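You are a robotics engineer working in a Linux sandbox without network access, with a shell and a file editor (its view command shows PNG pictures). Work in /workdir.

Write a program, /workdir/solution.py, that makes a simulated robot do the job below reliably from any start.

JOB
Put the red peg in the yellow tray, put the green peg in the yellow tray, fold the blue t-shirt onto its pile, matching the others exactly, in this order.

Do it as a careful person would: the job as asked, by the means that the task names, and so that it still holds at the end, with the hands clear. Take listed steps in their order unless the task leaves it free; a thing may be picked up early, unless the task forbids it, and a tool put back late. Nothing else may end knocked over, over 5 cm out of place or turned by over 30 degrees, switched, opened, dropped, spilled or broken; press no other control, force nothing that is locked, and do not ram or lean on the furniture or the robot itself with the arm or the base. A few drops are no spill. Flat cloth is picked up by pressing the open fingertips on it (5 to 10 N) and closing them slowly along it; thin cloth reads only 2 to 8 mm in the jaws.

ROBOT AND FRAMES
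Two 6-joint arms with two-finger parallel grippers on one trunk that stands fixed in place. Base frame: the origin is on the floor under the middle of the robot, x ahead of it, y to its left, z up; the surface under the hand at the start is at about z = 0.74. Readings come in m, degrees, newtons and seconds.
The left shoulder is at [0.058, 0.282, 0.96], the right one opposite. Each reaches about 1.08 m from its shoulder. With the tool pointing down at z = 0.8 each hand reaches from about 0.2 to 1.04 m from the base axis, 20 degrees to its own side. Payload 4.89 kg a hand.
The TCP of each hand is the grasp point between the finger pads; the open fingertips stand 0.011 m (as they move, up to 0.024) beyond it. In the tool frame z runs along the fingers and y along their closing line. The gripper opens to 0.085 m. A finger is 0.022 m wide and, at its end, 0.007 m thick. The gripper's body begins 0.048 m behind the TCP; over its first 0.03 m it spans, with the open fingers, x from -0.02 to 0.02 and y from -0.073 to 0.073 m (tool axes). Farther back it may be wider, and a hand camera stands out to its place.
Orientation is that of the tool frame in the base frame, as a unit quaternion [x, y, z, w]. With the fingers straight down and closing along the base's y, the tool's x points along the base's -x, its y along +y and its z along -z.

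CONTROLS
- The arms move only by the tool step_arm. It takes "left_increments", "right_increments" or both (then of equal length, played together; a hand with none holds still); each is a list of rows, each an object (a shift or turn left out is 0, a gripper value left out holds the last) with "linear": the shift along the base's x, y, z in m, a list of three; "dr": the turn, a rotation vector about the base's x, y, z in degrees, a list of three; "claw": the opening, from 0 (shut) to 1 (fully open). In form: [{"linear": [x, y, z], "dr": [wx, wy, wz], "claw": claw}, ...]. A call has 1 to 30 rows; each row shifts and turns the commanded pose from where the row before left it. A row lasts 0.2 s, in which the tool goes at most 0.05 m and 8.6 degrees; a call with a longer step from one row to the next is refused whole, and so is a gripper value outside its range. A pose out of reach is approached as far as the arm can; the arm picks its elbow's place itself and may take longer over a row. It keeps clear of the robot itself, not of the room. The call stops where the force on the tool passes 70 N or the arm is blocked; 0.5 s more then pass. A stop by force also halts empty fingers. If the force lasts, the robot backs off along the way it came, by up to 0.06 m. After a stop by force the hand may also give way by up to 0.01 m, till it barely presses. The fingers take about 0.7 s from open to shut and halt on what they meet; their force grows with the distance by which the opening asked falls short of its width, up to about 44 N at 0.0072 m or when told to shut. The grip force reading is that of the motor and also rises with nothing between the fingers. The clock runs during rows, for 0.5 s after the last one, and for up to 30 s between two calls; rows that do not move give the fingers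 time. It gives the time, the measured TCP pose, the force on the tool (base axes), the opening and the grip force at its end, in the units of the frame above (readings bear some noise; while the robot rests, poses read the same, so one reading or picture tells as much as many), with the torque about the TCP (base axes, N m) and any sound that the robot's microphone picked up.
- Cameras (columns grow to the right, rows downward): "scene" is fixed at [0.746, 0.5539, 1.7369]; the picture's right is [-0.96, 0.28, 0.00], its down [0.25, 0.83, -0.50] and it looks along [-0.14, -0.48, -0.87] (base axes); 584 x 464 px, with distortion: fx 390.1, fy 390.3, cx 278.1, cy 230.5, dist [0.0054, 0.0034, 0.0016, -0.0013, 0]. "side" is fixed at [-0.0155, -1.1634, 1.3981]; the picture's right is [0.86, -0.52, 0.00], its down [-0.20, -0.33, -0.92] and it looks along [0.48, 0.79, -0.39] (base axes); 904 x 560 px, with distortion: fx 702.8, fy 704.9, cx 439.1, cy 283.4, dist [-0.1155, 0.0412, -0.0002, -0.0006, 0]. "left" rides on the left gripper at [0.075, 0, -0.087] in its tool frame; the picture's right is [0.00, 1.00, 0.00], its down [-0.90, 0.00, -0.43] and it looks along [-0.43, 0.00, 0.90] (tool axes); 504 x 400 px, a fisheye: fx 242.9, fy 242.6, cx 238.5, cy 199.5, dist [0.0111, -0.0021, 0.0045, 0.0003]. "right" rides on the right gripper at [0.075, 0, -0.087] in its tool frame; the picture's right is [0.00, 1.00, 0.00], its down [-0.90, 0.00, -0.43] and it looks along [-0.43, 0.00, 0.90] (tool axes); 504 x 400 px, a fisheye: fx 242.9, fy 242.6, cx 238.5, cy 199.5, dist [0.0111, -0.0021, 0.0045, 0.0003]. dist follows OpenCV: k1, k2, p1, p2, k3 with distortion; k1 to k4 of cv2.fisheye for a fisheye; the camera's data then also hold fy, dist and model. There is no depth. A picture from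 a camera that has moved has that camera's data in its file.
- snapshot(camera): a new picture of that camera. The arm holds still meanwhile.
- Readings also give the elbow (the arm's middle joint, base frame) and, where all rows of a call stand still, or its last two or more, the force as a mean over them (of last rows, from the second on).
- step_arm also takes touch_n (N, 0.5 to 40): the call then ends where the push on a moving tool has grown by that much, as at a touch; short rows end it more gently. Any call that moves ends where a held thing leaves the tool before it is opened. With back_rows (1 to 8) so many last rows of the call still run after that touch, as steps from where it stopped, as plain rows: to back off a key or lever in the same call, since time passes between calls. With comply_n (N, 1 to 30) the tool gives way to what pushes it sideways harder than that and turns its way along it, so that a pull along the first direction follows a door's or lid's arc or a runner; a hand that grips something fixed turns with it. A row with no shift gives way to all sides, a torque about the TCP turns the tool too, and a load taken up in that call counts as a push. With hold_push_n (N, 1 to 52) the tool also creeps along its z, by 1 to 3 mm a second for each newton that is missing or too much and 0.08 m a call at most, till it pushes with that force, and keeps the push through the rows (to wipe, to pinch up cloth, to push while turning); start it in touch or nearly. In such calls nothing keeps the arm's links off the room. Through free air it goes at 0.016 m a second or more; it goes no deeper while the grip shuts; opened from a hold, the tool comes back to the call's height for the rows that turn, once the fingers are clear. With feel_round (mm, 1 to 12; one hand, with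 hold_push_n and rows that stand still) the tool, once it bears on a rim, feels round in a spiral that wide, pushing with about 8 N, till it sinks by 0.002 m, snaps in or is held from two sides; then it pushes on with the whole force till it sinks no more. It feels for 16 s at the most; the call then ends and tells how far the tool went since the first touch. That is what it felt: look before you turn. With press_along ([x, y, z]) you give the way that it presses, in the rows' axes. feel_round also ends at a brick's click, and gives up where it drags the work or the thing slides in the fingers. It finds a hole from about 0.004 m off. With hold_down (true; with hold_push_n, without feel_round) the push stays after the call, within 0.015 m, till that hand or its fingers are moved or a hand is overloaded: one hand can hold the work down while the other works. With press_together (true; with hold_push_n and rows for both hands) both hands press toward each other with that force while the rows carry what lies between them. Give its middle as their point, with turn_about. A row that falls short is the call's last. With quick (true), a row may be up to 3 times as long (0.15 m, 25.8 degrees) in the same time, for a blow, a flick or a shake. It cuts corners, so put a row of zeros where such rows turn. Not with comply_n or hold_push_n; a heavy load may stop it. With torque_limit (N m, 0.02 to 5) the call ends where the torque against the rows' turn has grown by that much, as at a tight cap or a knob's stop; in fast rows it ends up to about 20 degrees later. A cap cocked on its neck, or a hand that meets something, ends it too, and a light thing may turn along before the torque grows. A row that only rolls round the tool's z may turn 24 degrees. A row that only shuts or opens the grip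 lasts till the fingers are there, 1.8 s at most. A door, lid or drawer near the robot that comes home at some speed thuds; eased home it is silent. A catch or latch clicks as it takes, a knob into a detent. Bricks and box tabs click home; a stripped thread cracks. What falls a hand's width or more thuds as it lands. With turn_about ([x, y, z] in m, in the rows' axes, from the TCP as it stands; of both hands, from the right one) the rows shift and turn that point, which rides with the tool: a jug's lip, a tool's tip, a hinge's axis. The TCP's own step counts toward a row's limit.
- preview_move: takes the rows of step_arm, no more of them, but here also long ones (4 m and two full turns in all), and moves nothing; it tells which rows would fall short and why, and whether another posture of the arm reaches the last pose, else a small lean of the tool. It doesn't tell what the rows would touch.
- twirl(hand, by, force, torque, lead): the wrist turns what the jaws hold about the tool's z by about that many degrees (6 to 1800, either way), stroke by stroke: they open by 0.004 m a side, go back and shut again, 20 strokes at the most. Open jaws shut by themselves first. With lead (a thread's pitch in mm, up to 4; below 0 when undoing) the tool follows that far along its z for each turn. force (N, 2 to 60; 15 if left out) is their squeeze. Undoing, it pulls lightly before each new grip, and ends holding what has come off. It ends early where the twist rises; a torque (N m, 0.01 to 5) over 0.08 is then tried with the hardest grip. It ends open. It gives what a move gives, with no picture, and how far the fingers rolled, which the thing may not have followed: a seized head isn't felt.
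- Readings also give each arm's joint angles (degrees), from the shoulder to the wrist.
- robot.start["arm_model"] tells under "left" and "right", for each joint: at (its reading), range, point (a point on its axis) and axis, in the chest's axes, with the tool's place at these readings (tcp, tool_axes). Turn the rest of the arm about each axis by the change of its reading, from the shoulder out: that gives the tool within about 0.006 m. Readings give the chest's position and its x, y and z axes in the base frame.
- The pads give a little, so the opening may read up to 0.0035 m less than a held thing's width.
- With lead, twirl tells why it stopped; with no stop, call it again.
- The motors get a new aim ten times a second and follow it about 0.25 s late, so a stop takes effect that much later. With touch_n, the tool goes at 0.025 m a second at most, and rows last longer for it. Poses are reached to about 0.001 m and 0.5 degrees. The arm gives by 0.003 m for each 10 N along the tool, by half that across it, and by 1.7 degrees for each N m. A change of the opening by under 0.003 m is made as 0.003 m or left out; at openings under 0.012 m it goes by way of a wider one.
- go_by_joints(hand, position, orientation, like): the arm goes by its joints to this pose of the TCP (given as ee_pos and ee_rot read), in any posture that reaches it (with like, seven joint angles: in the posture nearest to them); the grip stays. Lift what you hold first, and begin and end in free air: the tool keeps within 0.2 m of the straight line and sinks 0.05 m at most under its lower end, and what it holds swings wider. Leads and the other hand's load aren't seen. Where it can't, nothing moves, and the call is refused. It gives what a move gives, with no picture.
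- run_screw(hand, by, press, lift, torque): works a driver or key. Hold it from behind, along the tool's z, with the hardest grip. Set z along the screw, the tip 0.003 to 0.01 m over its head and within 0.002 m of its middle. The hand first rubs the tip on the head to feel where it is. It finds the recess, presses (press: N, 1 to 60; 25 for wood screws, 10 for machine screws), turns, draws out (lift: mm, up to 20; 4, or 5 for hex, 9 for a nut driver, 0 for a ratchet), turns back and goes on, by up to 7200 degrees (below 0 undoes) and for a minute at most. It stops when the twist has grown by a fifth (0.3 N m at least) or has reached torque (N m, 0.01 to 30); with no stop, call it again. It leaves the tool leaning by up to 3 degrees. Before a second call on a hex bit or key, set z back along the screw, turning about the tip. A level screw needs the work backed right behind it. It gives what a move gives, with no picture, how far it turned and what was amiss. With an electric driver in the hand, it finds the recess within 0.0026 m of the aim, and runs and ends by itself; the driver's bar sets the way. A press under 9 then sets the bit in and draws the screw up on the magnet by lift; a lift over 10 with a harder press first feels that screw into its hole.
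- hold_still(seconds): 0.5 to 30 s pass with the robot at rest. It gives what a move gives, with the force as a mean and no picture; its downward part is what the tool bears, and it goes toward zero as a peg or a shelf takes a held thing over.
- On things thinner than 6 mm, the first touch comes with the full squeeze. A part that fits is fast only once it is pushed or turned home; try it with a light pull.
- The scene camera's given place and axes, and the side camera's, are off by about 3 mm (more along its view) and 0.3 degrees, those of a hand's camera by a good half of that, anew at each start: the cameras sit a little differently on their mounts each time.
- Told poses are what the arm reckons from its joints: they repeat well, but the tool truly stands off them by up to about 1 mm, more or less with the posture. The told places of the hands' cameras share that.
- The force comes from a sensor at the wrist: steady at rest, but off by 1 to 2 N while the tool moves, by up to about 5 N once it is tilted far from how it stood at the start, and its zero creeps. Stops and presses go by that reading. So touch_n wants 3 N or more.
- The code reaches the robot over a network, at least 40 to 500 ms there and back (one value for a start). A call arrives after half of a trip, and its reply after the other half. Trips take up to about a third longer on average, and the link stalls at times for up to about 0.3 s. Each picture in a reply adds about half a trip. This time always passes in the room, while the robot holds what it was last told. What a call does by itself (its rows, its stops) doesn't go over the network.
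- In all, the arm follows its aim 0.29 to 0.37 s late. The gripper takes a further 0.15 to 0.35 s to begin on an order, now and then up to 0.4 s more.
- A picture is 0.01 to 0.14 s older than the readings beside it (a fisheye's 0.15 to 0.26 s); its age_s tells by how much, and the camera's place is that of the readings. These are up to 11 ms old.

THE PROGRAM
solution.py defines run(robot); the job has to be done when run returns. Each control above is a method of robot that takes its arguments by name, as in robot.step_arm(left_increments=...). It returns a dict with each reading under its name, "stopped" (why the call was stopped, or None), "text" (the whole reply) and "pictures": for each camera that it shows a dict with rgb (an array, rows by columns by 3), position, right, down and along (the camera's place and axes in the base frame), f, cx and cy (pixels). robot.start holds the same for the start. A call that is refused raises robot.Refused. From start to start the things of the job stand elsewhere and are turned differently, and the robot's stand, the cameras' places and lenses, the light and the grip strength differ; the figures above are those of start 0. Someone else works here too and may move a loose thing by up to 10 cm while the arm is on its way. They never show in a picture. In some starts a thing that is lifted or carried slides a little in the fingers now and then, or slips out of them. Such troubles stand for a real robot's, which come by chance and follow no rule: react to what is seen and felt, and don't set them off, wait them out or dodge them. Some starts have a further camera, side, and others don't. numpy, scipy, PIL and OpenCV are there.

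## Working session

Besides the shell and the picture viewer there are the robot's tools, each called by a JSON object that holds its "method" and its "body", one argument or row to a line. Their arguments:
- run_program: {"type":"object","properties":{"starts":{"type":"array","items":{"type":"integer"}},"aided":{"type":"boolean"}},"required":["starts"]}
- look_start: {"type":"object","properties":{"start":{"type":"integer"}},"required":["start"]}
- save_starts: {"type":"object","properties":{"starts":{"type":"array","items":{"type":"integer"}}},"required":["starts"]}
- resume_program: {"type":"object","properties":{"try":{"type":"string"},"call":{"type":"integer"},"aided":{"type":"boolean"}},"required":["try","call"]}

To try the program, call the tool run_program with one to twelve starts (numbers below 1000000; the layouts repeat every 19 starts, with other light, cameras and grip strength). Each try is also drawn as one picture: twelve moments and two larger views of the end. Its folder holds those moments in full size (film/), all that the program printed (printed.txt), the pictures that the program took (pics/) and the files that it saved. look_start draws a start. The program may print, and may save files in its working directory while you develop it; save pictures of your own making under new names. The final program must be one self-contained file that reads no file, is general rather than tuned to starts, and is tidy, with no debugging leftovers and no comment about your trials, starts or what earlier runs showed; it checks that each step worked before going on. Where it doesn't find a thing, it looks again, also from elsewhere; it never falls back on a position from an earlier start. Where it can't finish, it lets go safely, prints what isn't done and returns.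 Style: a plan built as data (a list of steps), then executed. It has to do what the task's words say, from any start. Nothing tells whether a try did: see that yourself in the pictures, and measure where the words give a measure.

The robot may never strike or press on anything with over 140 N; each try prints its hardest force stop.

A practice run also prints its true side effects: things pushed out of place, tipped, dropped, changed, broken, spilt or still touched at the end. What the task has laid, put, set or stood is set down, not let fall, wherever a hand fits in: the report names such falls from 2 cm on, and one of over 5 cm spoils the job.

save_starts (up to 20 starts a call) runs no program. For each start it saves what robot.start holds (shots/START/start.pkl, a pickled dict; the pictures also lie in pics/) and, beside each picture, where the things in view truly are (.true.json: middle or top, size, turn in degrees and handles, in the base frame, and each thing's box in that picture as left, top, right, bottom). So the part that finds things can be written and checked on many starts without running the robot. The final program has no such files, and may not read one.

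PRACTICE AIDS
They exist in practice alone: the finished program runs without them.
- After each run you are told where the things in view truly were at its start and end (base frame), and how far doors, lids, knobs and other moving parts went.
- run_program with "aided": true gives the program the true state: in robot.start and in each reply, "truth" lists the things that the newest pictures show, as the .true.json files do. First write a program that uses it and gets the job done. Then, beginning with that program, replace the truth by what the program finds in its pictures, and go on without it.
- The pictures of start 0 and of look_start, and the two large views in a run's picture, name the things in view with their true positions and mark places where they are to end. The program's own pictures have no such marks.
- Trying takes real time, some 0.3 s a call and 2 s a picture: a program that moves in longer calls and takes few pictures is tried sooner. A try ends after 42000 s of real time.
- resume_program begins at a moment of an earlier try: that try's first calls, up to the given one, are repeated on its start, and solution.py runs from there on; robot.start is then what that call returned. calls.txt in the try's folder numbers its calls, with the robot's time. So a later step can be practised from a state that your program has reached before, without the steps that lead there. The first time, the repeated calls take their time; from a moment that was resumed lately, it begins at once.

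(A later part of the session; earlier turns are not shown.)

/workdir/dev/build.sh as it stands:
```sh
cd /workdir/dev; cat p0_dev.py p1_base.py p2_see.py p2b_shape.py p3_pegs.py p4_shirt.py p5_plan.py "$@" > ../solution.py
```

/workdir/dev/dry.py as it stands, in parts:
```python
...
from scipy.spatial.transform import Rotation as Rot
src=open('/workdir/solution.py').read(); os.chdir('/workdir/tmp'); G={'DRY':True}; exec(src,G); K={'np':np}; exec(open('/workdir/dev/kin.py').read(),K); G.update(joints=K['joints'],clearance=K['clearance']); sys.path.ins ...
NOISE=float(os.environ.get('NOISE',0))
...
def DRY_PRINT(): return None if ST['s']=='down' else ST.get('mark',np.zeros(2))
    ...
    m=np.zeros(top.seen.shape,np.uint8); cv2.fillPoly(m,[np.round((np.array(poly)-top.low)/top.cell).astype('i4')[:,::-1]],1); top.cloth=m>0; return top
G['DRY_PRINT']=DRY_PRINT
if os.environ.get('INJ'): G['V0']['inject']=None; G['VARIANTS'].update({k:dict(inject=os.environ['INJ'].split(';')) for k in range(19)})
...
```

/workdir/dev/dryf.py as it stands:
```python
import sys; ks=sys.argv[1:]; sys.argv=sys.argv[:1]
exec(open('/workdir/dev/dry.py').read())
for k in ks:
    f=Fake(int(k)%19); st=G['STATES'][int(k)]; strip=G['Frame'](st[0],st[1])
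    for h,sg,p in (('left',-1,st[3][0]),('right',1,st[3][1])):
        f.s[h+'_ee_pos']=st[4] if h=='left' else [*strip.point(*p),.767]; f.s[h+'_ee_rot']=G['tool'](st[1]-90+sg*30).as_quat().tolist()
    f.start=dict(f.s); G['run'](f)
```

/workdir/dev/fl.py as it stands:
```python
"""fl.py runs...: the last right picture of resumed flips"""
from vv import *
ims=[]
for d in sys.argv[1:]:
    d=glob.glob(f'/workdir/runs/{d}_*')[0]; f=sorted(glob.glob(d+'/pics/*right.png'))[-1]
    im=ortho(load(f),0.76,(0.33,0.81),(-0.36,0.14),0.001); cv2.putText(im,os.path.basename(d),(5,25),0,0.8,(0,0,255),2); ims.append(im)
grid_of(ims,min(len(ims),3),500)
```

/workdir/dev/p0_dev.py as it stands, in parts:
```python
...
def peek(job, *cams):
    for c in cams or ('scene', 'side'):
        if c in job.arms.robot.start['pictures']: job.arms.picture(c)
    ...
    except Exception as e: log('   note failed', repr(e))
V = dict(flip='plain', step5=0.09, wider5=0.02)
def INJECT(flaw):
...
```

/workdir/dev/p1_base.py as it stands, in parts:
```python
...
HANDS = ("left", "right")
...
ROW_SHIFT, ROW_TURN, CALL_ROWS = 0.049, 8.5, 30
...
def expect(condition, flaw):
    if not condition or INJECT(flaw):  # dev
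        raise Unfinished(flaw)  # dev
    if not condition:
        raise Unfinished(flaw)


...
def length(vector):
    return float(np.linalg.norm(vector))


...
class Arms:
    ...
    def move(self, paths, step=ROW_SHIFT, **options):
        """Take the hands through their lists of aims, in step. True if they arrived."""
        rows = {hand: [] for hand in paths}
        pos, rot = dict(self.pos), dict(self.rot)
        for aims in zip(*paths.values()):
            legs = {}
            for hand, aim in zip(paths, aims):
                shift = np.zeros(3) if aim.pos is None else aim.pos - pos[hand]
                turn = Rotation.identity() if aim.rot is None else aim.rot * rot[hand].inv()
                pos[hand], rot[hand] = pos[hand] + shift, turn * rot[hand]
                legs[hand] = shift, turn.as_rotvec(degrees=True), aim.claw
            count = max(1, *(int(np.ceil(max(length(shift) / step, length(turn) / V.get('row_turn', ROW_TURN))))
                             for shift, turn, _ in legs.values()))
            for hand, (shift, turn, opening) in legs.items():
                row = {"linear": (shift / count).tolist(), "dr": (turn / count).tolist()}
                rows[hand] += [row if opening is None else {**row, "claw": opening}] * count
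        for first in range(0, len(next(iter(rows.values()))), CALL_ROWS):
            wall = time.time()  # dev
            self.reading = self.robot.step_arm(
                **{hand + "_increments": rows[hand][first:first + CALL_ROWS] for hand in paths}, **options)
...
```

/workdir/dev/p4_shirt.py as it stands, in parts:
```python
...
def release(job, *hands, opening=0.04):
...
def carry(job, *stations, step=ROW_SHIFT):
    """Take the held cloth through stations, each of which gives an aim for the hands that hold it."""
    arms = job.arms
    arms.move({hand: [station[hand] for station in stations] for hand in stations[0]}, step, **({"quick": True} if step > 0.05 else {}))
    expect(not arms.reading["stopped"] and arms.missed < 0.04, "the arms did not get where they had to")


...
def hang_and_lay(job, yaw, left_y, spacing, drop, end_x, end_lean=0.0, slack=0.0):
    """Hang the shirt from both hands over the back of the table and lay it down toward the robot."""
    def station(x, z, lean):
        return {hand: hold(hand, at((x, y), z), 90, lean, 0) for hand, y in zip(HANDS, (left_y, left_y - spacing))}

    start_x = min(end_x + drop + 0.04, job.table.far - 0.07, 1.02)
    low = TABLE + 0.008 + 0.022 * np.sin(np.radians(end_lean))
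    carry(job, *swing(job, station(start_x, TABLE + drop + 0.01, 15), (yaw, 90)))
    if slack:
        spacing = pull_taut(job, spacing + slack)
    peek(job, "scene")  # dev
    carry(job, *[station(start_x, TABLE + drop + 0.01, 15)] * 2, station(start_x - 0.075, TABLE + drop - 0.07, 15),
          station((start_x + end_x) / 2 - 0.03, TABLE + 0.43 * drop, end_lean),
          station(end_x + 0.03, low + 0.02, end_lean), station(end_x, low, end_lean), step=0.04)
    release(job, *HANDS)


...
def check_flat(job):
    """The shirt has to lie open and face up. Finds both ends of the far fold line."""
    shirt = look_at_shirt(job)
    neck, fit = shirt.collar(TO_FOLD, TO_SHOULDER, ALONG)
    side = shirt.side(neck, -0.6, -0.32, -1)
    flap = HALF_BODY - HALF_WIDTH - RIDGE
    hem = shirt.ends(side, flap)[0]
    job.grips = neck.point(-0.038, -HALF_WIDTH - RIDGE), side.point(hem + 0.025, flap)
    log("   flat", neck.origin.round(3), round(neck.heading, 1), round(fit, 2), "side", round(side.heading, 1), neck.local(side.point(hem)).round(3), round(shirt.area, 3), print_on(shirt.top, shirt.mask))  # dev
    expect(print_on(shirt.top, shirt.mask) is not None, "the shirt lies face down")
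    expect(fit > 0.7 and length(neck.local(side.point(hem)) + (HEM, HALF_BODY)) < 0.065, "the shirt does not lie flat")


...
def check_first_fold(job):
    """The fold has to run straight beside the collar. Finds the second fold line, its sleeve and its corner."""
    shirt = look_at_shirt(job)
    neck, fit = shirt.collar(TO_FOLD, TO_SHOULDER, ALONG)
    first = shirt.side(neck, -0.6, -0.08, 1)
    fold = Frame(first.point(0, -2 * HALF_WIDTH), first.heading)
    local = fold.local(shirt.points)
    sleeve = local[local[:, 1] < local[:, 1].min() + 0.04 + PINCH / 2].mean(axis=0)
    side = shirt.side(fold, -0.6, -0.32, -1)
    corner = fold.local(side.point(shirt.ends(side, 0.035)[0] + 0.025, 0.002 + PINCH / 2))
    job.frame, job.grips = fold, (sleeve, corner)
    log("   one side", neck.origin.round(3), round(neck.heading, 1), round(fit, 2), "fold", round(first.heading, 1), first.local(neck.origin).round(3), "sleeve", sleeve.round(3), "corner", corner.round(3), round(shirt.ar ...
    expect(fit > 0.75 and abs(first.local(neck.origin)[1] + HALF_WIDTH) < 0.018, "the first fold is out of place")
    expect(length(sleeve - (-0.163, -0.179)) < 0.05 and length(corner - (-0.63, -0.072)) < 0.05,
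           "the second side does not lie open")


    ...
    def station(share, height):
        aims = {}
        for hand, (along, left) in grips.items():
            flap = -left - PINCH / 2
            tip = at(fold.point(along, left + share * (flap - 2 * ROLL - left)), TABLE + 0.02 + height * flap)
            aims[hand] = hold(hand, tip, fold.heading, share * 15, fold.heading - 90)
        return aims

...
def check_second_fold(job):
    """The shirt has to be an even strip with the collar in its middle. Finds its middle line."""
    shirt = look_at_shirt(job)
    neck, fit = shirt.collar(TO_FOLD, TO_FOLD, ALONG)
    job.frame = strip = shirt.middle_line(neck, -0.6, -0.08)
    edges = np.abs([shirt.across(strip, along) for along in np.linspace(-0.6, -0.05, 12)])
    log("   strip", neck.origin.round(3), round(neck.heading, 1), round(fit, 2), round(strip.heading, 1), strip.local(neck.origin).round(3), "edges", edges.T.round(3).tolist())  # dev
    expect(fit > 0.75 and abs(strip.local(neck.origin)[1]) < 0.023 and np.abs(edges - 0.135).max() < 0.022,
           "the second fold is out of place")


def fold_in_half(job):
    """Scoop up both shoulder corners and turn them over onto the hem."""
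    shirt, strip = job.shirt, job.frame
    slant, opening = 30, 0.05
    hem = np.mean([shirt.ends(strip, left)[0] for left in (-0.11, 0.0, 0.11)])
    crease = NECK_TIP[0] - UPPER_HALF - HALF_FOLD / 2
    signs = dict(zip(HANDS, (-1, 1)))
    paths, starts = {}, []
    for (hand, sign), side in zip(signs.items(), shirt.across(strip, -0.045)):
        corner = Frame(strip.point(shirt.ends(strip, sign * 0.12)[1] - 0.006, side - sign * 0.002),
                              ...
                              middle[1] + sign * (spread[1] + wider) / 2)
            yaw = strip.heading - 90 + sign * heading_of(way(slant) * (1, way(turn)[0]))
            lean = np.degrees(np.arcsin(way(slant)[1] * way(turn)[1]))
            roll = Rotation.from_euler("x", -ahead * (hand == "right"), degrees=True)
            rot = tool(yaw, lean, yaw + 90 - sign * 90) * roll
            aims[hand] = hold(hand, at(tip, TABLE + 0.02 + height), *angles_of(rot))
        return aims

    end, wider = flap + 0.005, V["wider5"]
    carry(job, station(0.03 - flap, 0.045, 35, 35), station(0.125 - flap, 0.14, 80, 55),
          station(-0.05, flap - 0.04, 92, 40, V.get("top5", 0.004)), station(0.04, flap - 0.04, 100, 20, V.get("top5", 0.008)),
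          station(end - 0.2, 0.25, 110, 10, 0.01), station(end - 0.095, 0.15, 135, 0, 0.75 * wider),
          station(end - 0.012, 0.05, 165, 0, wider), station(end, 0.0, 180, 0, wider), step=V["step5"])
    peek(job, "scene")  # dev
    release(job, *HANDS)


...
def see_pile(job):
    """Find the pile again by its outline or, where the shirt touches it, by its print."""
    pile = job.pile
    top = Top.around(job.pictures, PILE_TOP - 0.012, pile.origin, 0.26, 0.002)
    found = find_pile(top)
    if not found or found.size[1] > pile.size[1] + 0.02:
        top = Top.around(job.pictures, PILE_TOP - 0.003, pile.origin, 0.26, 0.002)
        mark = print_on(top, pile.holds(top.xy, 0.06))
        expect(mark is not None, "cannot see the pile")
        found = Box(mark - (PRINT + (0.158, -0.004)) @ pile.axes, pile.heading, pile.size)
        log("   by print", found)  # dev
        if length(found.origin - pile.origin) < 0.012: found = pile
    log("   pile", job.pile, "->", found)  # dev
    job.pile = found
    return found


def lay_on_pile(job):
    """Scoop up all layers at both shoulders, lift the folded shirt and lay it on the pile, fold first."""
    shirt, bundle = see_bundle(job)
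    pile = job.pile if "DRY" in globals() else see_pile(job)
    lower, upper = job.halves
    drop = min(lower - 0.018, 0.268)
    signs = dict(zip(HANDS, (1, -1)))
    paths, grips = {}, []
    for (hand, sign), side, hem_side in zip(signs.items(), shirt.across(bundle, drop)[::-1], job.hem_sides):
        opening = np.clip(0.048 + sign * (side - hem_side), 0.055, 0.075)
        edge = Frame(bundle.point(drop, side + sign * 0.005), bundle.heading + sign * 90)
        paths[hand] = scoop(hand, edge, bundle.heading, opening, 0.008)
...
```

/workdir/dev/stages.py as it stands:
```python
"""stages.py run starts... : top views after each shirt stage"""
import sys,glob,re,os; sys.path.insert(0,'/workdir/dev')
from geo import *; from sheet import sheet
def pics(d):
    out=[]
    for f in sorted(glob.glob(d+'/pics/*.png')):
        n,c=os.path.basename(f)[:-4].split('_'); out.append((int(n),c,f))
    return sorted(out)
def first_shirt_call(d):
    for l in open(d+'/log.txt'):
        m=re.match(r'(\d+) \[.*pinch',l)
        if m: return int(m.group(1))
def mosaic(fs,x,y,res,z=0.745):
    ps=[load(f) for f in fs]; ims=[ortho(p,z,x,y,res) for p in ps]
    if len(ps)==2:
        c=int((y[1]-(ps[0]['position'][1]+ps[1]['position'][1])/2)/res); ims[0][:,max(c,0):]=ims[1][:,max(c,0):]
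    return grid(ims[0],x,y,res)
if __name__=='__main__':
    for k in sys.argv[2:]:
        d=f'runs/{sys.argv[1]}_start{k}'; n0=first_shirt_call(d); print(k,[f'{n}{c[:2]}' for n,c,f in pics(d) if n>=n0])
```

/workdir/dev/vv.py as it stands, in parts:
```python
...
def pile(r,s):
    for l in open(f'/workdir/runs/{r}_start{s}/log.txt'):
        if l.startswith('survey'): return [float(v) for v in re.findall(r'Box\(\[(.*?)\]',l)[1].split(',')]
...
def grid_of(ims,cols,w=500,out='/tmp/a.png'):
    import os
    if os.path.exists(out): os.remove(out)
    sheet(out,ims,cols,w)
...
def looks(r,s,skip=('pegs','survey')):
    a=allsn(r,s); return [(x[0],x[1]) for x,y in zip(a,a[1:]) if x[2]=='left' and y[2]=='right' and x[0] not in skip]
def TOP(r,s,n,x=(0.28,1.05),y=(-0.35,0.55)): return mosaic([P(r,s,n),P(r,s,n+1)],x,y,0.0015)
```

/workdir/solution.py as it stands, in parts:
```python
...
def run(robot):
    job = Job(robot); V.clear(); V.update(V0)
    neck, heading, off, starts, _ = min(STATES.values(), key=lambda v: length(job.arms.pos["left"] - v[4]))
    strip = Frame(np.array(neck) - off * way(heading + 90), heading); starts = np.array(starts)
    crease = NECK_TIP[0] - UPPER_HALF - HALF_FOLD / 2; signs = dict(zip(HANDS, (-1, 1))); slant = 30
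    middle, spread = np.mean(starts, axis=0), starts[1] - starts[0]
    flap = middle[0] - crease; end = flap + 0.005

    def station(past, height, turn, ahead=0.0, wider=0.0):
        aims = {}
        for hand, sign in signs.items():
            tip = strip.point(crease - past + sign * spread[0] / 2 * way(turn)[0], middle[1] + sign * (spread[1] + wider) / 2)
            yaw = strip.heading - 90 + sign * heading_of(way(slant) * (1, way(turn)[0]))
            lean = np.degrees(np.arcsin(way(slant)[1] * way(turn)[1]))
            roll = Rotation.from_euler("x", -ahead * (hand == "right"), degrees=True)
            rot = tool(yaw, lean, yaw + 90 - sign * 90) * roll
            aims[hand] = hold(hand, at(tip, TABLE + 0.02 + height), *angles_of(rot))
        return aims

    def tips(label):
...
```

View /tmp/a.png

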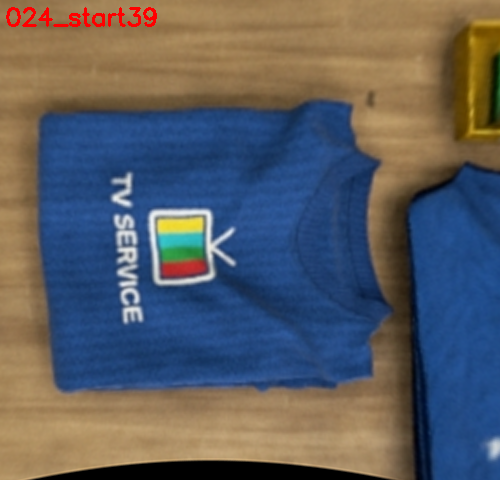

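```bash
cd /workdir/dev; cat > f.py <<'EOF'
def FLIP(flap, end):
    return [[(0.03 - flap, 0.045, 35, 35), (0.125 - flap, 0.14, 80, 55), (-0.05, flap - 0.04, 92, 40, 0.004), (0.04, flap - 0.04, 100, 20, 0.008),
             (end - 0.2, 0.25, 110, 10, 0.01), (end - 0.095, 0.15, 135, 0, 0.015), (end - 0.012, 0.05, 165, 0, 0.02), (end, 0.0, 180, 0, 0.02)]], 0.148, 25
EOF
sh build.sh e17.py f.py; python3 dryf.py 39 | cut -c1-100
```

```text
start B [-0.15, 0.041, 0.031] A [0.279, 0.015, 0.001] neck [-0.095, -0.076, 0.002] hem [[-0.064, 0.0
t=2.9 B [-0.15, 0.041, 0.031] A [0.279, 0.015, 0.001] neck [-0.095, -0.076, 0.002] hem [[-0.064, 0.0
```

{"method": "resume_program", "body": {
  "try": "023_start39",
  "call": 123,
  "aided": true
}}

```text
start 39: the program ran to its end; ended at 244 s after 4 calls; force stops 0; side effects: none; picture: runs/025_start39/film.png
truly, at the start (base frame, m): red peg middle [0.635, 0.483, 0.748], turned 136.0 degrees; peg tray top [0.73, -0.39, 0.744], turned -90.0 degrees; green peg middle [0.414, 0.593, 0.748], turned 102.0 degrees; blue t-shirt middle [0.478, 0.073, 0.749], its own corners (two of the hem, then the upper outer ends) [[0.502, 0.048, 0.767], [0.474, 0.169, 0.75], [0.518, -0.038, 0.771], [0.531, 0.392, 0.741]], the middle of its top edge [0.633, 0.021, 0.742], 44% lying open; folded blue t-shirt middle [0.471, -0.409, 0.769], turned -87.0 degrees
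truly, at the end (base frame, m): red peg middle [0.729, -0.415, 0.752], turned 179.0 degrees; peg tray top [0.73, -0.39, 0.744], turned -90.0 degrees; green peg middle [0.728, -0.368, 0.752], turned 180.0 degrees; blue t-shirt middle [0.567, -0.06, 0.753], its own corners (two of the hem, then the upper outer ends) [[0.647, -0.186, 0.752], [0.511, -0.198, 0.747], [0.466, -0.137, 0.749], [0.734, -0.074, 0.741]], the middle of its top edge [0.574, -0.237, 0.742], 29% lying open
start B [0.23, -0.069, 0.01] A [0.239, -0.005, 0.017] neck [0.357, -0.011, 0.002] hem [[-0.298, -0.085], [-0.306, 0.053]]
t=3.1 B [-0.249, 0.096, 0.009] A [-0.193, -0.174, 0.001] neck [-0.346, -0.008, 0.009] hem [[-0.303, -0.086], [-0.311, 0.053]]
end B [-0.248, 0.096, 0.009] A [-0.193, -0.174, 0.001] neck [-0.351, -0.009, 0.002] hem [[-0.302, -0.084], [-0.31, 0.053]]
```

```bash
cd /workdir; ls runs | tail -4; cat runs/025_start39/printed.txt; cd dev; python3 fl.py 024 025
```

```text
023_start40
023_start53
024_start39
025_start39
start B [0.23, -0.069, 0.01] A [0.239, -0.005, 0.017] neck [0.357, -0.011, 0.002] hem [[-0.298, -0.085], [-0.306, 0.053]]
t=3.1 B [-0.249, 0.096, 0.009] A [-0.193, -0.174, 0.001] neck [-0.346, -0.008, 0.009] hem [[-0.303, -0.086], [-0.311, 0.053]]
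end B [-0.248, 0.096, 0.009] A [-0.193, -0.174, 0.001] neck [-0.351, -0.009, 0.002] hem [[-0.302, -0.084], [-0.31, 0.053]]
```

View /tmp/a.png

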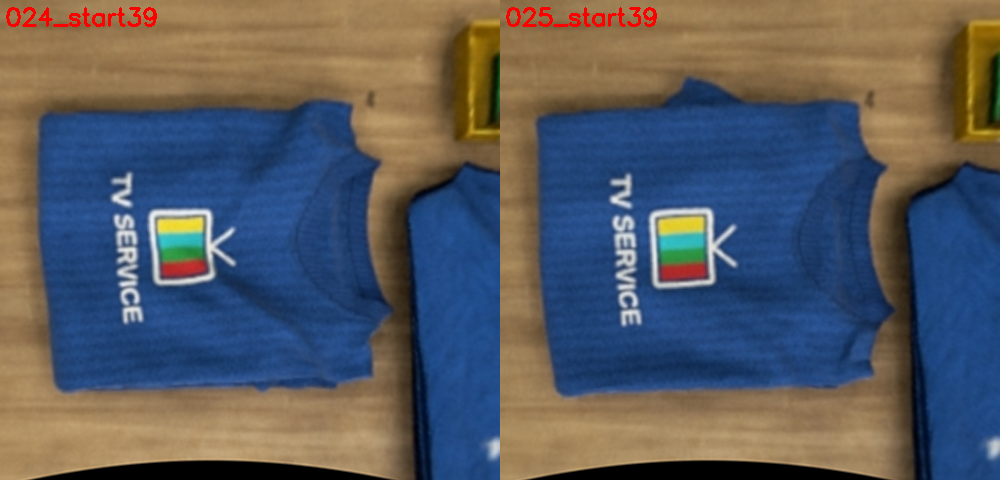

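```bash
cd /workdir/dev
cat > f.py <<'EOF'
def FLIP(flap, end):
    return [[(0.03 - flap, 0.045, 35, 35), (0.125 - flap, 0.11, 80, 55), (-0.05, 0.13, 100, 40, 0.004), (0.06, 0.13, 120, 20, 0.008),
             (end - 0.12, 0.12, 135, 5, 0.012), (end - 0.012, 0.05, 165, 0, 0.02), (end, 0.0, 180, 0, 0.02)]], 0.09, 15
EOF
sh build.sh e17.py f.py; python3 dryf.py 39 | cut -c1-70
```

```text
start B [-0.15, 0.041, 0.031] A [0.279, 0.015, 0.001] neck [-0.095, -0
t=3.5 B [-0.15, 0.041, 0.031] A [0.279, 0.015, 0.001] neck [-0.095, -0
```

{"method": "resume_program", "body": {
  "try": "023_start39",
  "call": 123,
  "aided": true
}}

```text
start 39: the program ran to its end; ended at 246 s after 4 calls; force stops 0; side effects: none; picture: runs/026_start39/film.png
truly, at the start (base frame, m): red peg middle [0.635, 0.483, 0.748], turned 136.0 degrees; peg tray top [0.73, -0.39, 0.744], turned -90.0 degrees; green peg middle [0.414, 0.593, 0.748], turned 102.0 degrees; blue t-shirt middle [0.478, 0.073, 0.749], its own corners (two of the hem, then the upper outer ends) [[0.502, 0.048, 0.767], [0.474, 0.169, 0.75], [0.518, -0.038, 0.771], [0.531, 0.392, 0.741]], the middle of its top edge [0.633, 0.021, 0.742], 44% lying open; folded blue t-shirt middle [0.471, -0.409, 0.769], turned -87.0 degrees
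truly, at the end (base frame, m): red peg middle [0.729, -0.415, 0.752], turned 179.0 degrees; peg tray top [0.73, -0.39, 0.744], turned -90.0 degrees; green peg middle [0.728, -0.368, 0.752], turned 180.0 degrees; blue t-shirt middle [0.566, -0.061, 0.753], its own corners (two of the hem, then the upper outer ends) [[0.646, -0.181, 0.75], [0.511, -0.196, 0.747], [0.62, -0.128, 0.767], [0.616, -0.052, 0.754]], the middle of its top edge [0.576, -0.234, 0.742], 28% lying open
start B [0.23, -0.069, 0.01] A [0.239, -0.005, 0.017] neck [0.357, -0.011, 0.002] hem [[-0.298, -0.085], [-0.306, 0.053]]
t=3.6 B [-0.245, -0.06, 0.027] A [-0.168, -0.057, 0.014] neck [-0.348, -0.01, 0.01] hem [[-0.298, -0.084], [-0.309, 0.053]]
end B [-0.243, -0.058, 0.027] A [-0.167, -0.057, 0.014] neck [-0.348, -0.011, 0.002] hem [[-0.297, -0.083], [-0.308, 0.053]]
```

```bash
cd /workdir/dev; python3 fl.py 024 025 026
```

```text
(no output)
```

View /tmp/a.png

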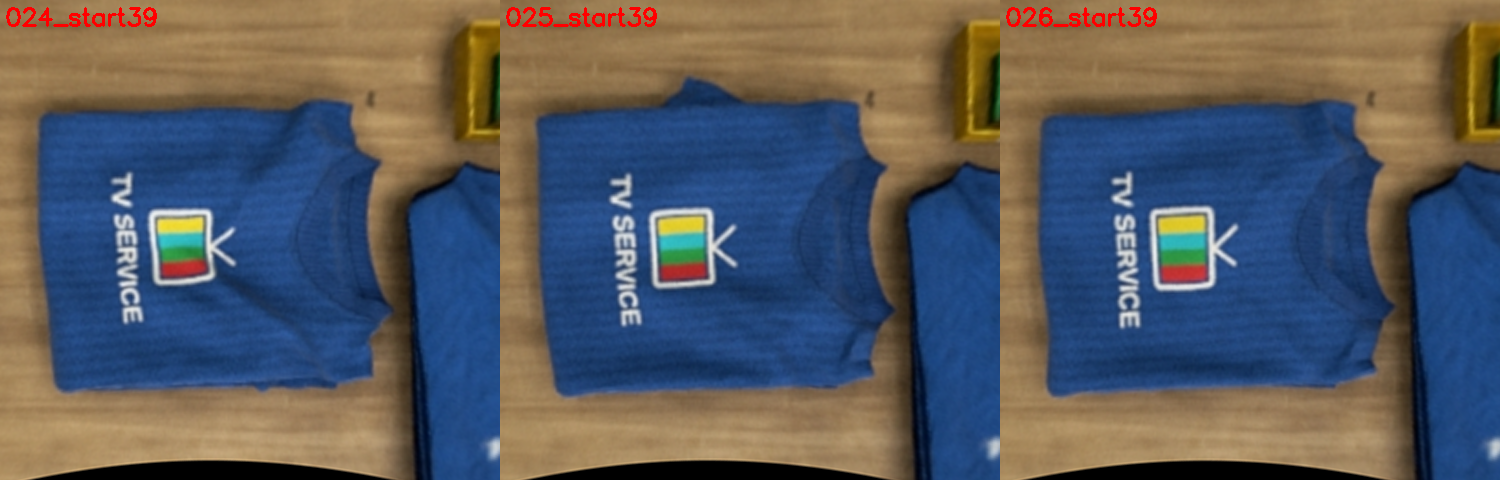

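```bash
cd /workdir/dev; python3 - <<'EOF'
from vv import *
ims=[]
for s in (22,33,27):
    L=dict(looks('023',s)[::-1])
    for st in ('check_flat','check_first_fold','check_second_fold'):
        ims.append(TOP('023',s,L[st],(0.28,1.05),(-0.35,0.55)))
grid_of(ims,3,600)
EOF
```

```text
(no output)
```

View /tmp/a.png

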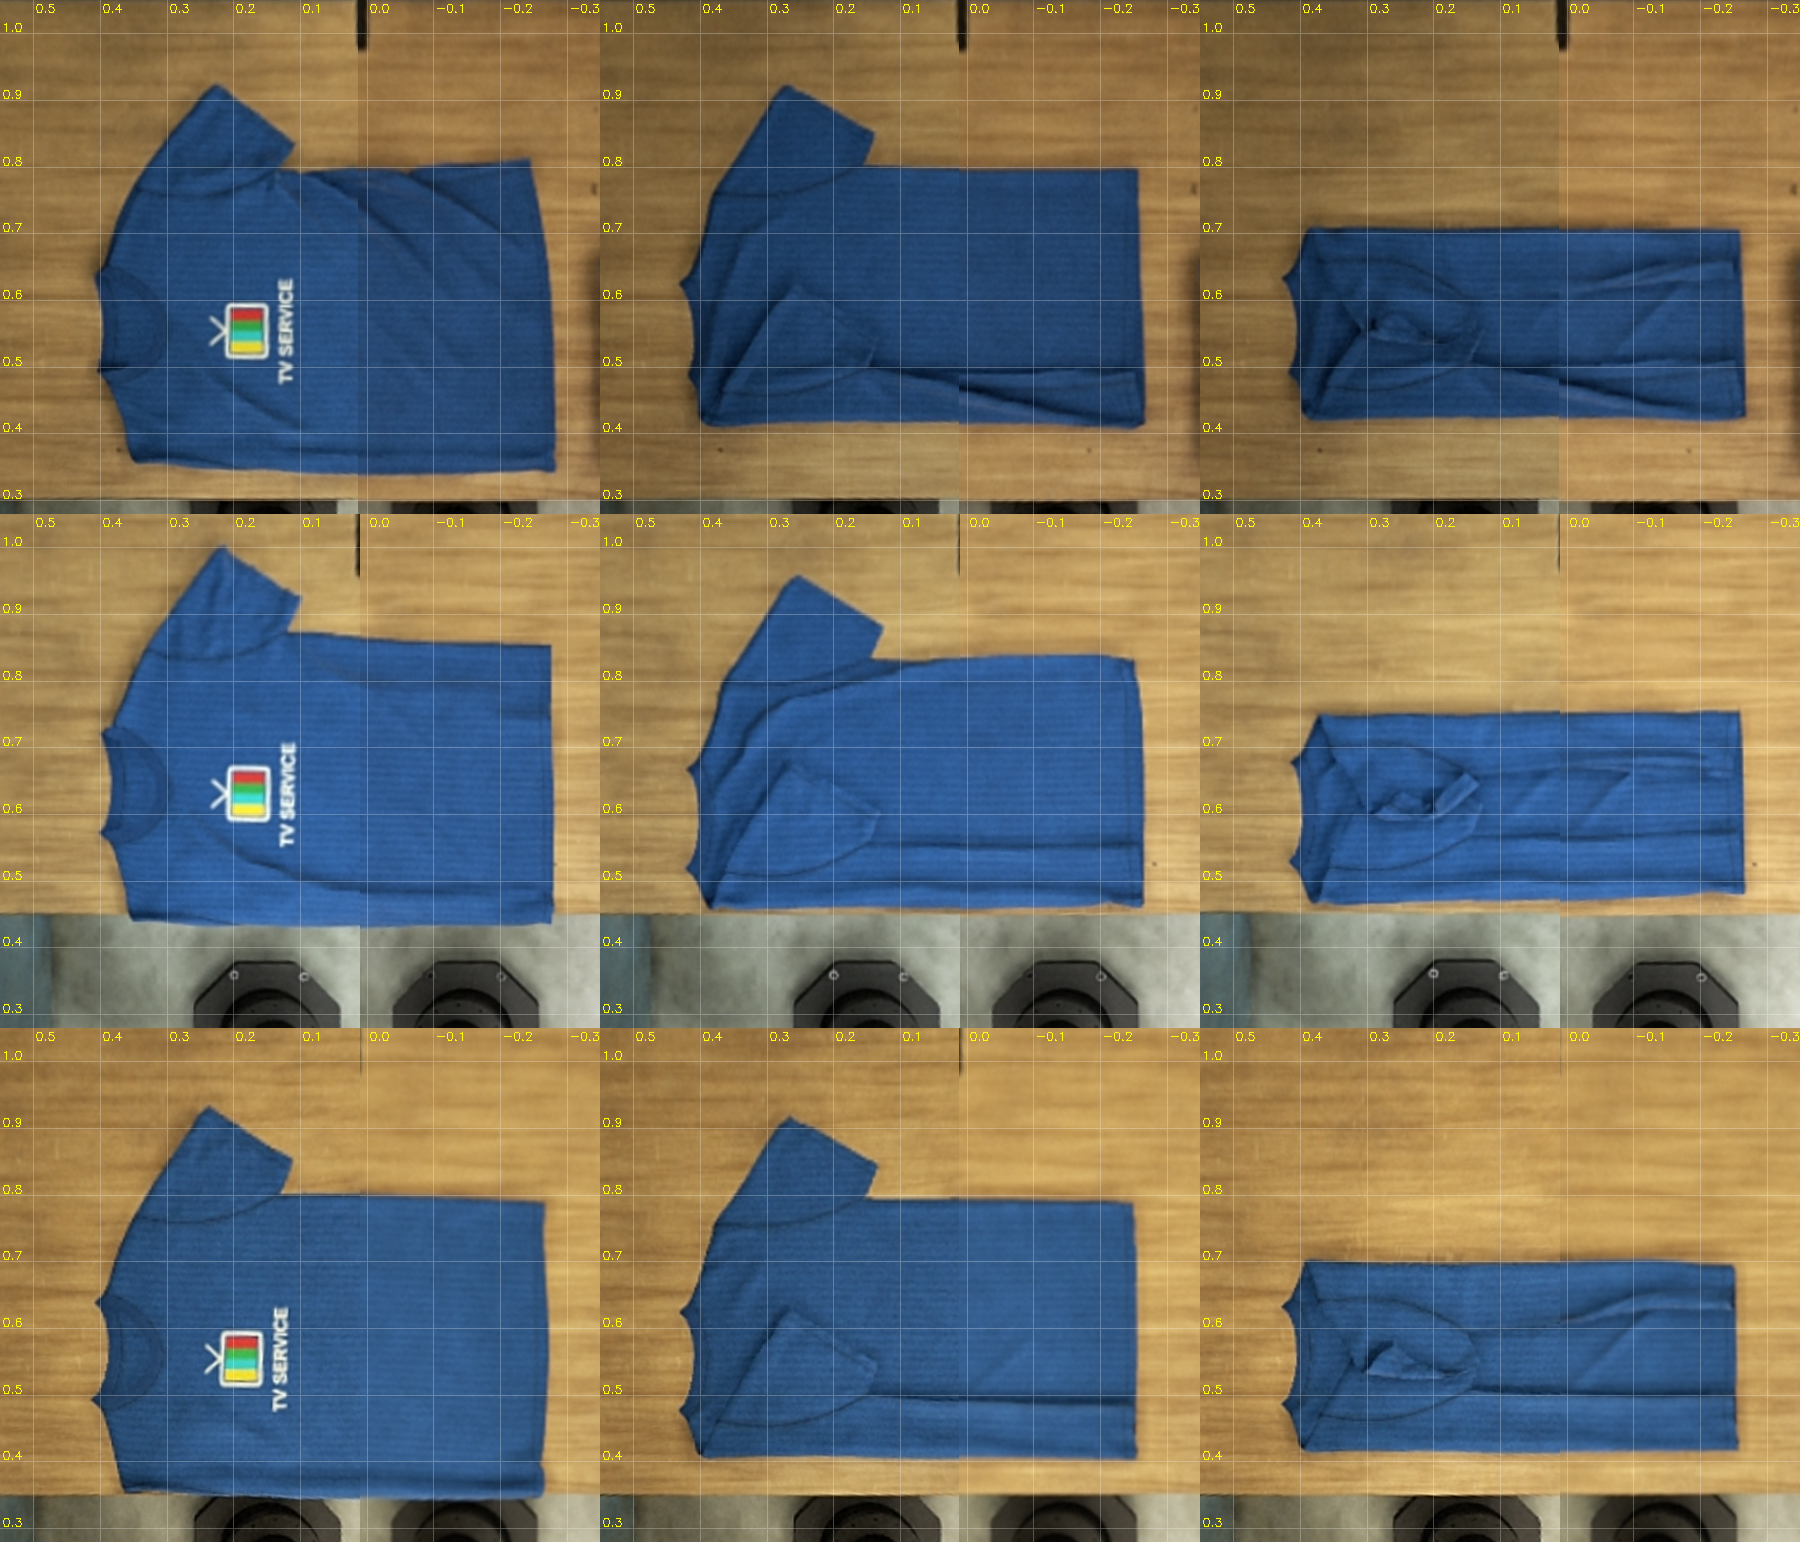

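```bash
cd /workdir/dev; cp p4_shirt.py p4_shirt_023.txt; python3 - <<'EOF'
def edit(f,*pairs):
    s=open(f).read()
    for a,b in pairs:
        assert s.count(a)==1,(s.count(a),a)
        s=s.replace(a,b)
    open(f,'w').write(s)
edit('p1_base.py',
 ("length(turn) / V.get('row_turn', ROW_TURN))))","length(turn) / swivel)))"),
 ('''        rows = {hand: [] for hand in paths}
''','''        swivel = ROW_TURN * max(step / ROW_SHIFT, 1)
        if step > ROW_SHIFT:
            options["quick"] = True
        rows = {hand: [] for hand in paths}
'''))
s=open('p4_shirt.py').read()
a=s.index('    end, wider = flap + 0.005, V["wider5"]'); b=s.index('    peek(job, "scene")  # dev\n    release(job, *HANDS)\n\n\ndef see_bundle')
s=s[:a]+'''    end = flap + 0.005
    carry(job, station(0.03 - flap, 0.045, 35, 35), station(0.125 - flap, 0.11, 80, 55),
          station(-0.05, 0.13, 100, 40, 0.004), station(0.06, 0.13, 120, 20, 0.008),
          station(end - 0.12, 0.12, 135, 5, 0.012), station(end - 0.012, 0.05, 165, 0, 0.02),
          station(end, 0.0, 180, 0, 0.02), step=0.09)
'''+s[b:]
import re
s=re.sub(r'\n *peek\(job.*# dev','',s)
open('p4_shirt.py','w').write(s)
edit('p4_shirt.py',
 (''', step, **({"quick": True} if step > 0.05 else {}))''',", step)"),
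 ('''"""Scoop up both shoulder corners and turn them over onto the hem."""''','''"""Scoop up both shoulder corners and roll them over onto the hem, so low that the sleeves cannot swing out."""'''),
 ('pile = job.pile if "DRY" in globals() else see_pile(job)','pile = see_pile(job)'),
 ("expect(fit > 0.7 and","expect(fit > 0.6 and"),
 ("expect(fit > 0.75 and abs(first","expect(fit > 0.65 and abs(first"),
 ("expect(fit > 0.75 and abs(strip","expect(fit > 0.65 and abs(strip"),
 ('''        if length(found.origin - pile.origin) < 0.012: found = pile
''','''        if length(found.origin - pile.origin) < 0.012:
            found = pile
'''))
edit('dry.py',("G['DRY_PRINT']=DRY_PRINT","G['DRY_PRINT']=DRY_PRINT; G['see_pile']=lambda job:job.pile"))
edit('p0_dev.py',("V = dict(flip='plain', step5=0.09, wider5=0.02)","V = {}"))
EOF
cat > final.sh <<'EOF'
cd /workdir/dev; cat p1_base.py p2_see.py p2b_shape.py p3_pegs.py p4_shirt.py p5_plan.py | grep -v '# dev$' | python3 -c "
import re,sys
s=sys.stdin.read()
s=re.sub(r'\n{4,}','\n\n\n',s).rstrip()+'\n'
open('/workdir/solution.py','w').write(s)"
EOF
sh final.sh; cd ..; python3 -m pyflakes solution.py 2>&1 | head; awk 'length>120' solution.py; wc solution.py; grep -n -E "DEV|DRY|log\(|note\(|peek|V\[|V\." solution.py; cd dev; sh build.sh; for n in -3 3; do NOISE=$n python3 dry.py 0 1 2 3 4 5 6 7 8 9 10 11 12 13 14 15 16 17 18 2>/dev/null | grep -v Both | grep -v '^  t' | tr '\n' ';' | sed 's/fold_in_half carry/fih/g'; echo; done
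```

```text
python3.13: No module named pyflakes
        index = np.clip(np.round((np.asarray(points) - self.low) / self.cell).astype(int), 0, np.array(image.shape[:2]) - 1)
    carry(job, station(pile, PILE_TOP, near + 0.005, drop - 0.015, 0, 5), station(pile, PILE_TOP, end - 0.12, 0.145, 21),
 1209  6882 55437 solution.py
start 0;start 1;  call 42 fih 775  clear 0.035 (1, 5);  call 58 lay_on_pile carry 1195  clear 0.032 (8, 1);start 2;  call 42 fih 775  clear 0.023 (3, 6);  call 43 fih 777  clear 0.040 (3, 6);start 3;  call 42 fih 775  clear 0.023 (3, 6);  call 43 fih 777  clear 0.040 (3, 6);start 4;  call 42 fih 775  clear 0.022 (3, 6);  call 43 fih 777  clear 0.038 (3, 6);start 5;  call 42 fih 775  clear 0.023 (3, 6);  call 43 fih 777  clear 0.040 (3, 6);start 6;start 7;  call 1 check_result overview 43  wall 0.002;  call 42 fih 775  clear 0.023 (3, 6);  call 43 fih 777  clear 0.040 (3, 6);start 8;  call 42 fih 775  clear 0.023 (3, 6);  call 43 fih 777  clear 0.040 (3, 6);start 9;  call 42 fih 775  clear 0.023 (3, 6);  call 43 fih 777  clear 0.040 (3, 6);start 10;start 11;  call 42 fih 775  clear 0.023 (3, 6);  call 43 fih 777  clear 0.040 (3, 6);start 12;  call 42 fih 775  clear 0.040 (3, 6);start 13;  call 42 fih 775  clear 0.023 (3, 6);  call 43 fih 777  clear 0.040 (3, 6);start 14;start 15;  call 42 fih 775  clear 0.023 (3, 6);  call 43 fih 777  clear 0.040 (3, 6);start 16;  call 42 fih 775  clear 0.022 (3, 6);  call 43 fih 777  clear 0.038 (3, 6);start 17;start 18;  call 58 lay_on_pile carry 1195  clear 0.026 (8, 1);
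start 0;start 1;  call 58 lay_on_pile carry 1195  clear 0.031 (8, 1);start 2;  call 42 fih 775  clear 0.040 (3, 6);start 3;  call 42 fih 775  clear 0.040 (3, 6);start 4;  call 42 fih 775  clear 0.038 (3, 6);start 5;  call 42 fih 775  clear 0.040 (3, 6);start 6;start 7;  call 1 check_result overview 43  wall 0.002;  call 42 fih 775  clear 0.040 (3, 6);start 8;  call 42 fih 775  clear 0.040 (3, 6);start 9;  call 42 fih 775  clear 0.040 (3, 6);start 10;start 11;  call 42 fih 775  clear 0.040 (3, 6);  call 60 lay_on_pile carry 1194  clear 0.037 (5, 1);start 12;start 13;  call 42 fih 775  clear 0.040 (3, 6);  call 44 fold_in_half take_cloth 1031  wall -0.020;start 14;  call 44 fold_in_half take_cloth 1031  wall -0.017;start 15;  call 42 fih 775  clear 0.040 (3, 6);start 16;  call 42 fih 775  clear 0.038 (3, 6);start 17;start 18;  call 58 lay_on_pile carry 1195  clear 0.026 (8, 1);
```

```bash
cd /workdir; sh dev/build.sh; grep -c '# dev' solution.py
```

```text
37
```

{"method": "run_program", "body": {
  "starts": [24,26,28,29,30,35],
  "aided": false
}}

```text
start 24: the program ran to its end; ended at 245 s after 130 calls; force stops 0; side effects: shop shirt on the floor; picture: runs/027_start24/film.png
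truly, at the start (base frame, m): red peg middle [0.693, 0.313, 0.748], turned 23.0 degrees; peg tray top [0.78, -0.49, 0.744], turned -90.0 degrees; green peg middle [0.818, 0.288, 0.748], turned -155.0 degrees; blue t-shirt middle [0.5, -0.032, 0.749], its own corners (two of the hem, then the upper outer ends) [[0.528, -0.053, 0.767], [0.48, 0.062, 0.75], [0.558, -0.136, 0.771], [0.5, 0.29, 0.741]], the middle of its top edge [0.661, -0.059, 0.742], 44% lying open; folded blue t-shirt middle [0.517, -0.503, 0.769], turned -85.0 degrees; folded blue t-shirt middle [0.534, -0.504, 0.749], turned -87.0 degrees; yellow tray middle [0.78, -0.49, 0.755], turned -90.0 degrees
truly, at the end (base frame, m): red peg middle [0.779, -0.518, 0.752], turned -3.0 degrees; peg tray top [0.78, -0.49, 0.744], turned -90.0 degrees; green peg middle [0.775, -0.47, 0.752], turned -179.0 degrees; blue t-shirt middle [0.306, -0.472, 0.014], its own corners (two of the hem, then the upper outer ends) [[0.227, -0.389, 0.01], [0.201, -0.505, 0.009], [0.279, -0.445, 0.007], [0.363, -0.419, 0.01]], the middle of its top edge [0.128, -0.447, 0.002], 26% lying open
Could not lay the shirt on the pile: the arms did not get where they had to.
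Could not check the half fold: cannot see the shirt.
Not done: check the half fold; slide the shirt within reach; slide the pile within reach; lay the shirt on the pile; slide the pile back; check the result.

start 26: the program ran to its end; ended at 248 s after 111 calls; force stops 0; side effects: none; picture: runs/027_start26/film.png
truly, at the start (base frame, m): red peg middle [0.708, 0.305, 0.748], turned 26.0 degrees; peg tray top [0.83, -0.54, 0.744], turned -90.0 degrees; green peg middle [0.868, 0.243, 0.748], turned -21.0 degrees; blue t-shirt middle [0.571, -0.107, 0.749], its own corners (two of the hem, then the upper outer ends) [[0.597, -0.13, 0.767], [0.557, -0.012, 0.75], [0.621, -0.214, 0.771], [0.593, 0.215, 0.741]], the middle of its top edge [0.729, -0.145, 0.742], 44% lying open; folded blue t-shirt middle [0.569, -0.564, 0.769], turned -89.0 degrees; folded blue t-shirt middle [0.587, -0.571, 0.749], turned -92.0 degrees; yellow tray middle [0.83, -0.54, 0.755], turned -90.0 degrees
truly, at the end (base frame, m): red peg middle [0.831, -0.564, 0.752], turned 0.0 degrees; peg tray top [0.83, -0.54, 0.744], turned -90.0 degrees; green peg middle [0.826, -0.518, 0.752], turned -1.0 degrees; blue t-shirt middle [0.554, -0.562, 0.792], its own corners (two of the hem, then the upper outer ends) [[0.682, -0.473, 0.792], [0.69, -0.631, 0.789], [0.597, -0.53, 0.796], [0.549, -0.499, 0.793]], the middle of its top edge [0.738, -0.562, 0.781], 30% lying open; folded blue t-shirt middle [0.569, -0.564, 0.769], turned -89.0 degrees; folded blue t-shirt middle [0.587, -0.571, 0.749], turned -92.0 degrees; yellow tray middle [0.83, -0.54, 0.755], turned -90.0 degrees
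Both pegs are in the tray and the shirt is folded on its pile.

start 28: the program ran to its end; ended at 263 s after 112 calls; force stops 0; side effects: none; picture: runs/027_start28/film.png
truly, at the start (base frame, m): red peg middle [0.679, 0.383, 0.748], turned 59.0 degrees; peg tray top [0.83, -0.49, 0.744], turned -90.0 degrees; green peg middle [0.528, 0.368, 0.748], turned 20.0 degrees; blue t-shirt middle [0.555, -0.041, 0.749], its own corners (two of the hem, then the upper outer ends) [[0.582, -0.063, 0.767], [0.537, 0.054, 0.75], [0.61, -0.146, 0.771], [0.562, 0.282, 0.741]], the middle of its top edge [0.715, -0.071, 0.742], 44% lying open; folded blue t-shirt middle [0.56, -0.519, 0.769], turned -87.0 degrees; folded blue t-shirt middle [0.577, -0.522, 0.749], turned -89.0 degrees; yellow tray middle [0.83, -0.49, 0.755], turned -90.0 degrees
truly, at the end (base frame, m): red peg middle [0.826, -0.513, 0.752], turned 0.0 degrees; peg tray top [0.83, -0.49, 0.744], turned -90.0 degrees; green peg middle [0.824, -0.466, 0.752], turned 1.0 degrees; blue t-shirt middle [0.54, -0.519, 0.791], its own corners (two of the hem, then the upper outer ends) [[0.666, -0.407, 0.804], [0.673, -0.567, 0.786], [0.606, -0.478, 0.793], [0.51, -0.437, 0.784]], the middle of its top edge [0.726, -0.502, 0.781], 30% lying open; folded blue t-shirt middle [0.56, -0.519, 0.769], turned -87.0 degrees; folded blue t-shirt middle [0.577, -0.522, 0.749], turned -89.0 degrees
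Both pegs are in the tray and the shirt is folded on its pile.

start 29: the program ran to its end; ended at 252 s after 113 calls; force stops 0; side effects: none; picture: runs/027_start29/film.png
truly, at the start (base frame, m): red peg middle [0.671, 0.507, 0.748], turned 14.0 degrees; peg tray top [0.83, -0.44, 0.744], turned -90.0 degrees; green peg middle [0.694, 0.271, 0.748], turned -95.0 degrees; blue t-shirt middle [0.551, -0.007, 0.749], its own corners (two of the hem, then the upper outer ends) [[0.577, -0.03, 0.767], [0.537, 0.088, 0.75], [0.601, -0.115, 0.771], [0.573, 0.315, 0.741]], the middle of its top edge [0.709, -0.045, 0.742], 44% lying open; folded blue t-shirt middle [0.57, -0.424, 0.769], turned -88.0 degrees; folded blue t-shirt middle [0.588, -0.43, 0.749], turned -91.0 degrees
truly, at the end (base frame, m): red peg middle [0.827, -0.467, 0.752], turned -2.0 degrees; peg tray top [0.83, -0.44, 0.744], turned -90.0 degrees; green peg middle [0.827, -0.419, 0.752], turned -180.0 degrees; blue t-shirt middle [0.554, -0.426, 0.792], its own corners (two of the hem, then the upper outer ends) [[0.693, -0.333, 0.797], [0.668, -0.493, 0.782], [0.611, -0.395, 0.788], [0.562, -0.4, 0.79]], the middle of its top edge [0.74, -0.426, 0.781], 31% lying open; folded blue t-shirt middle [0.57, -0.424, 0.769], turned -88.0 degrees; folded blue t-shirt middle [0.588, -0.43, 0.749], turned -91.0 degrees; yellow tray middle [0.83, -0.44, 0.755], turned -90.0 degrees
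Both pegs are in the tray and the shirt is folded on its pile.

start 30: the program ran to its end; ended at 237 s after 113 calls; force stops 0; side effects: none; picture: runs/027_start30/film.png
truly, at the start (base frame, m): red peg middle [0.466, 0.327, 0.748], turned 95.0 degrees; peg tray top [0.78, -0.49, 0.744], turned -90.0 degrees; green peg middle [0.744, 0.33, 0.748], turned 52.0 degrees; blue t-shirt middle [0.568, -0.033, 0.749], its own corners (two of the hem, then the upper outer ends) [[0.589, -0.06, 0.767], [0.571, 0.063, 0.75], [0.598, -0.147, 0.771], [0.646, 0.28, 0.741]], the middle of its top edge [0.717, -0.098, 0.742], 43% lying open; folded blue t-shirt middle [0.513, -0.527, 0.769], turned -89.0 degrees; folded blue t-shirt middle [0.531, -0.534, 0.749], turned -92.0 degrees
truly, at the end (base frame, m): red peg middle [0.78, -0.515, 0.752], turned -179.0 degrees; peg tray top [0.78, -0.49, 0.744], turned -90.0 degrees; green peg middle [0.782, -0.467, 0.752], turned 0.0 degrees; blue t-shirt middle [0.495, -0.525, 0.792], its own corners (two of the hem, then the upper outer ends) [[0.63, -0.429, 0.798], [0.627, -0.573, 0.793], [0.549, -0.497, 0.797], [0.478, -0.455, 0.784]], the middle of its top edge [0.68, -0.525, 0.781], 29% lying open; folded blue t-shirt middle [0.513, -0.527, 0.769], turned -89.0 degrees; folded blue t-shirt middle [0.531, -0.534, 0.749], turned -92.0 degrees
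Both pegs are in the tray and the shirt is folded on its pile.

start 35: the program ran to its end; ended at 242 s after 120 calls; force stops 0; side effects: none; picture: runs/027_start35/film.png
truly, at the start (base frame, m): red peg middle [0.656, 0.27, 0.748], turned 175.0 degrees; peg tray top [0.88, -0.54, 0.744], turned -90.0 degrees; green peg middle [0.849, 0.316, 0.748], turned 49.0 degrees; blue t-shirt middle [0.621, -0.107, 0.749], its own corners (two of the hem, then the upper outer ends) [[0.647, -0.13, 0.767], [0.607, -0.012, 0.75], [0.671, -0.214, 0.771], [0.643, 0.215, 0.741]], the middle of its top edge [0.779, -0.145, 0.742], 44% lying open; folded blue t-shirt middle [0.616, -0.575, 0.769], turned -87.0 degrees; folded blue t-shirt middle [0.632, -0.578, 0.749], turned -89.0 degrees; yellow tray middle [0.88, -0.54, 0.755], turned -90.0 degrees
truly, at the end (base frame, m): red peg middle [0.878, -0.568, 0.752], turned 178.0 degrees; peg tray top [0.88, -0.54, 0.744], turned -90.0 degrees; green peg middle [0.876, -0.517, 0.752], turned 1.0 degrees; blue t-shirt middle [0.595, -0.563, 0.792], its own corners (two of the hem, then the upper outer ends) [[0.723, -0.447, 0.799], [0.73, -0.612, 0.788], [0.644, -0.524, 0.798], [0.599, -0.561, 0.791]], the middle of its top edge [0.773, -0.538, 0.781], 29% lying open; folded blue t-shirt middle [0.612, -0.567, 0.769], turned -86.0 degrees; folded blue t-shirt middle [0.629, -0.562, 0.749], turned -88.0 degrees
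Both pegs are in the tray and the shirt is folded on its pile.
```

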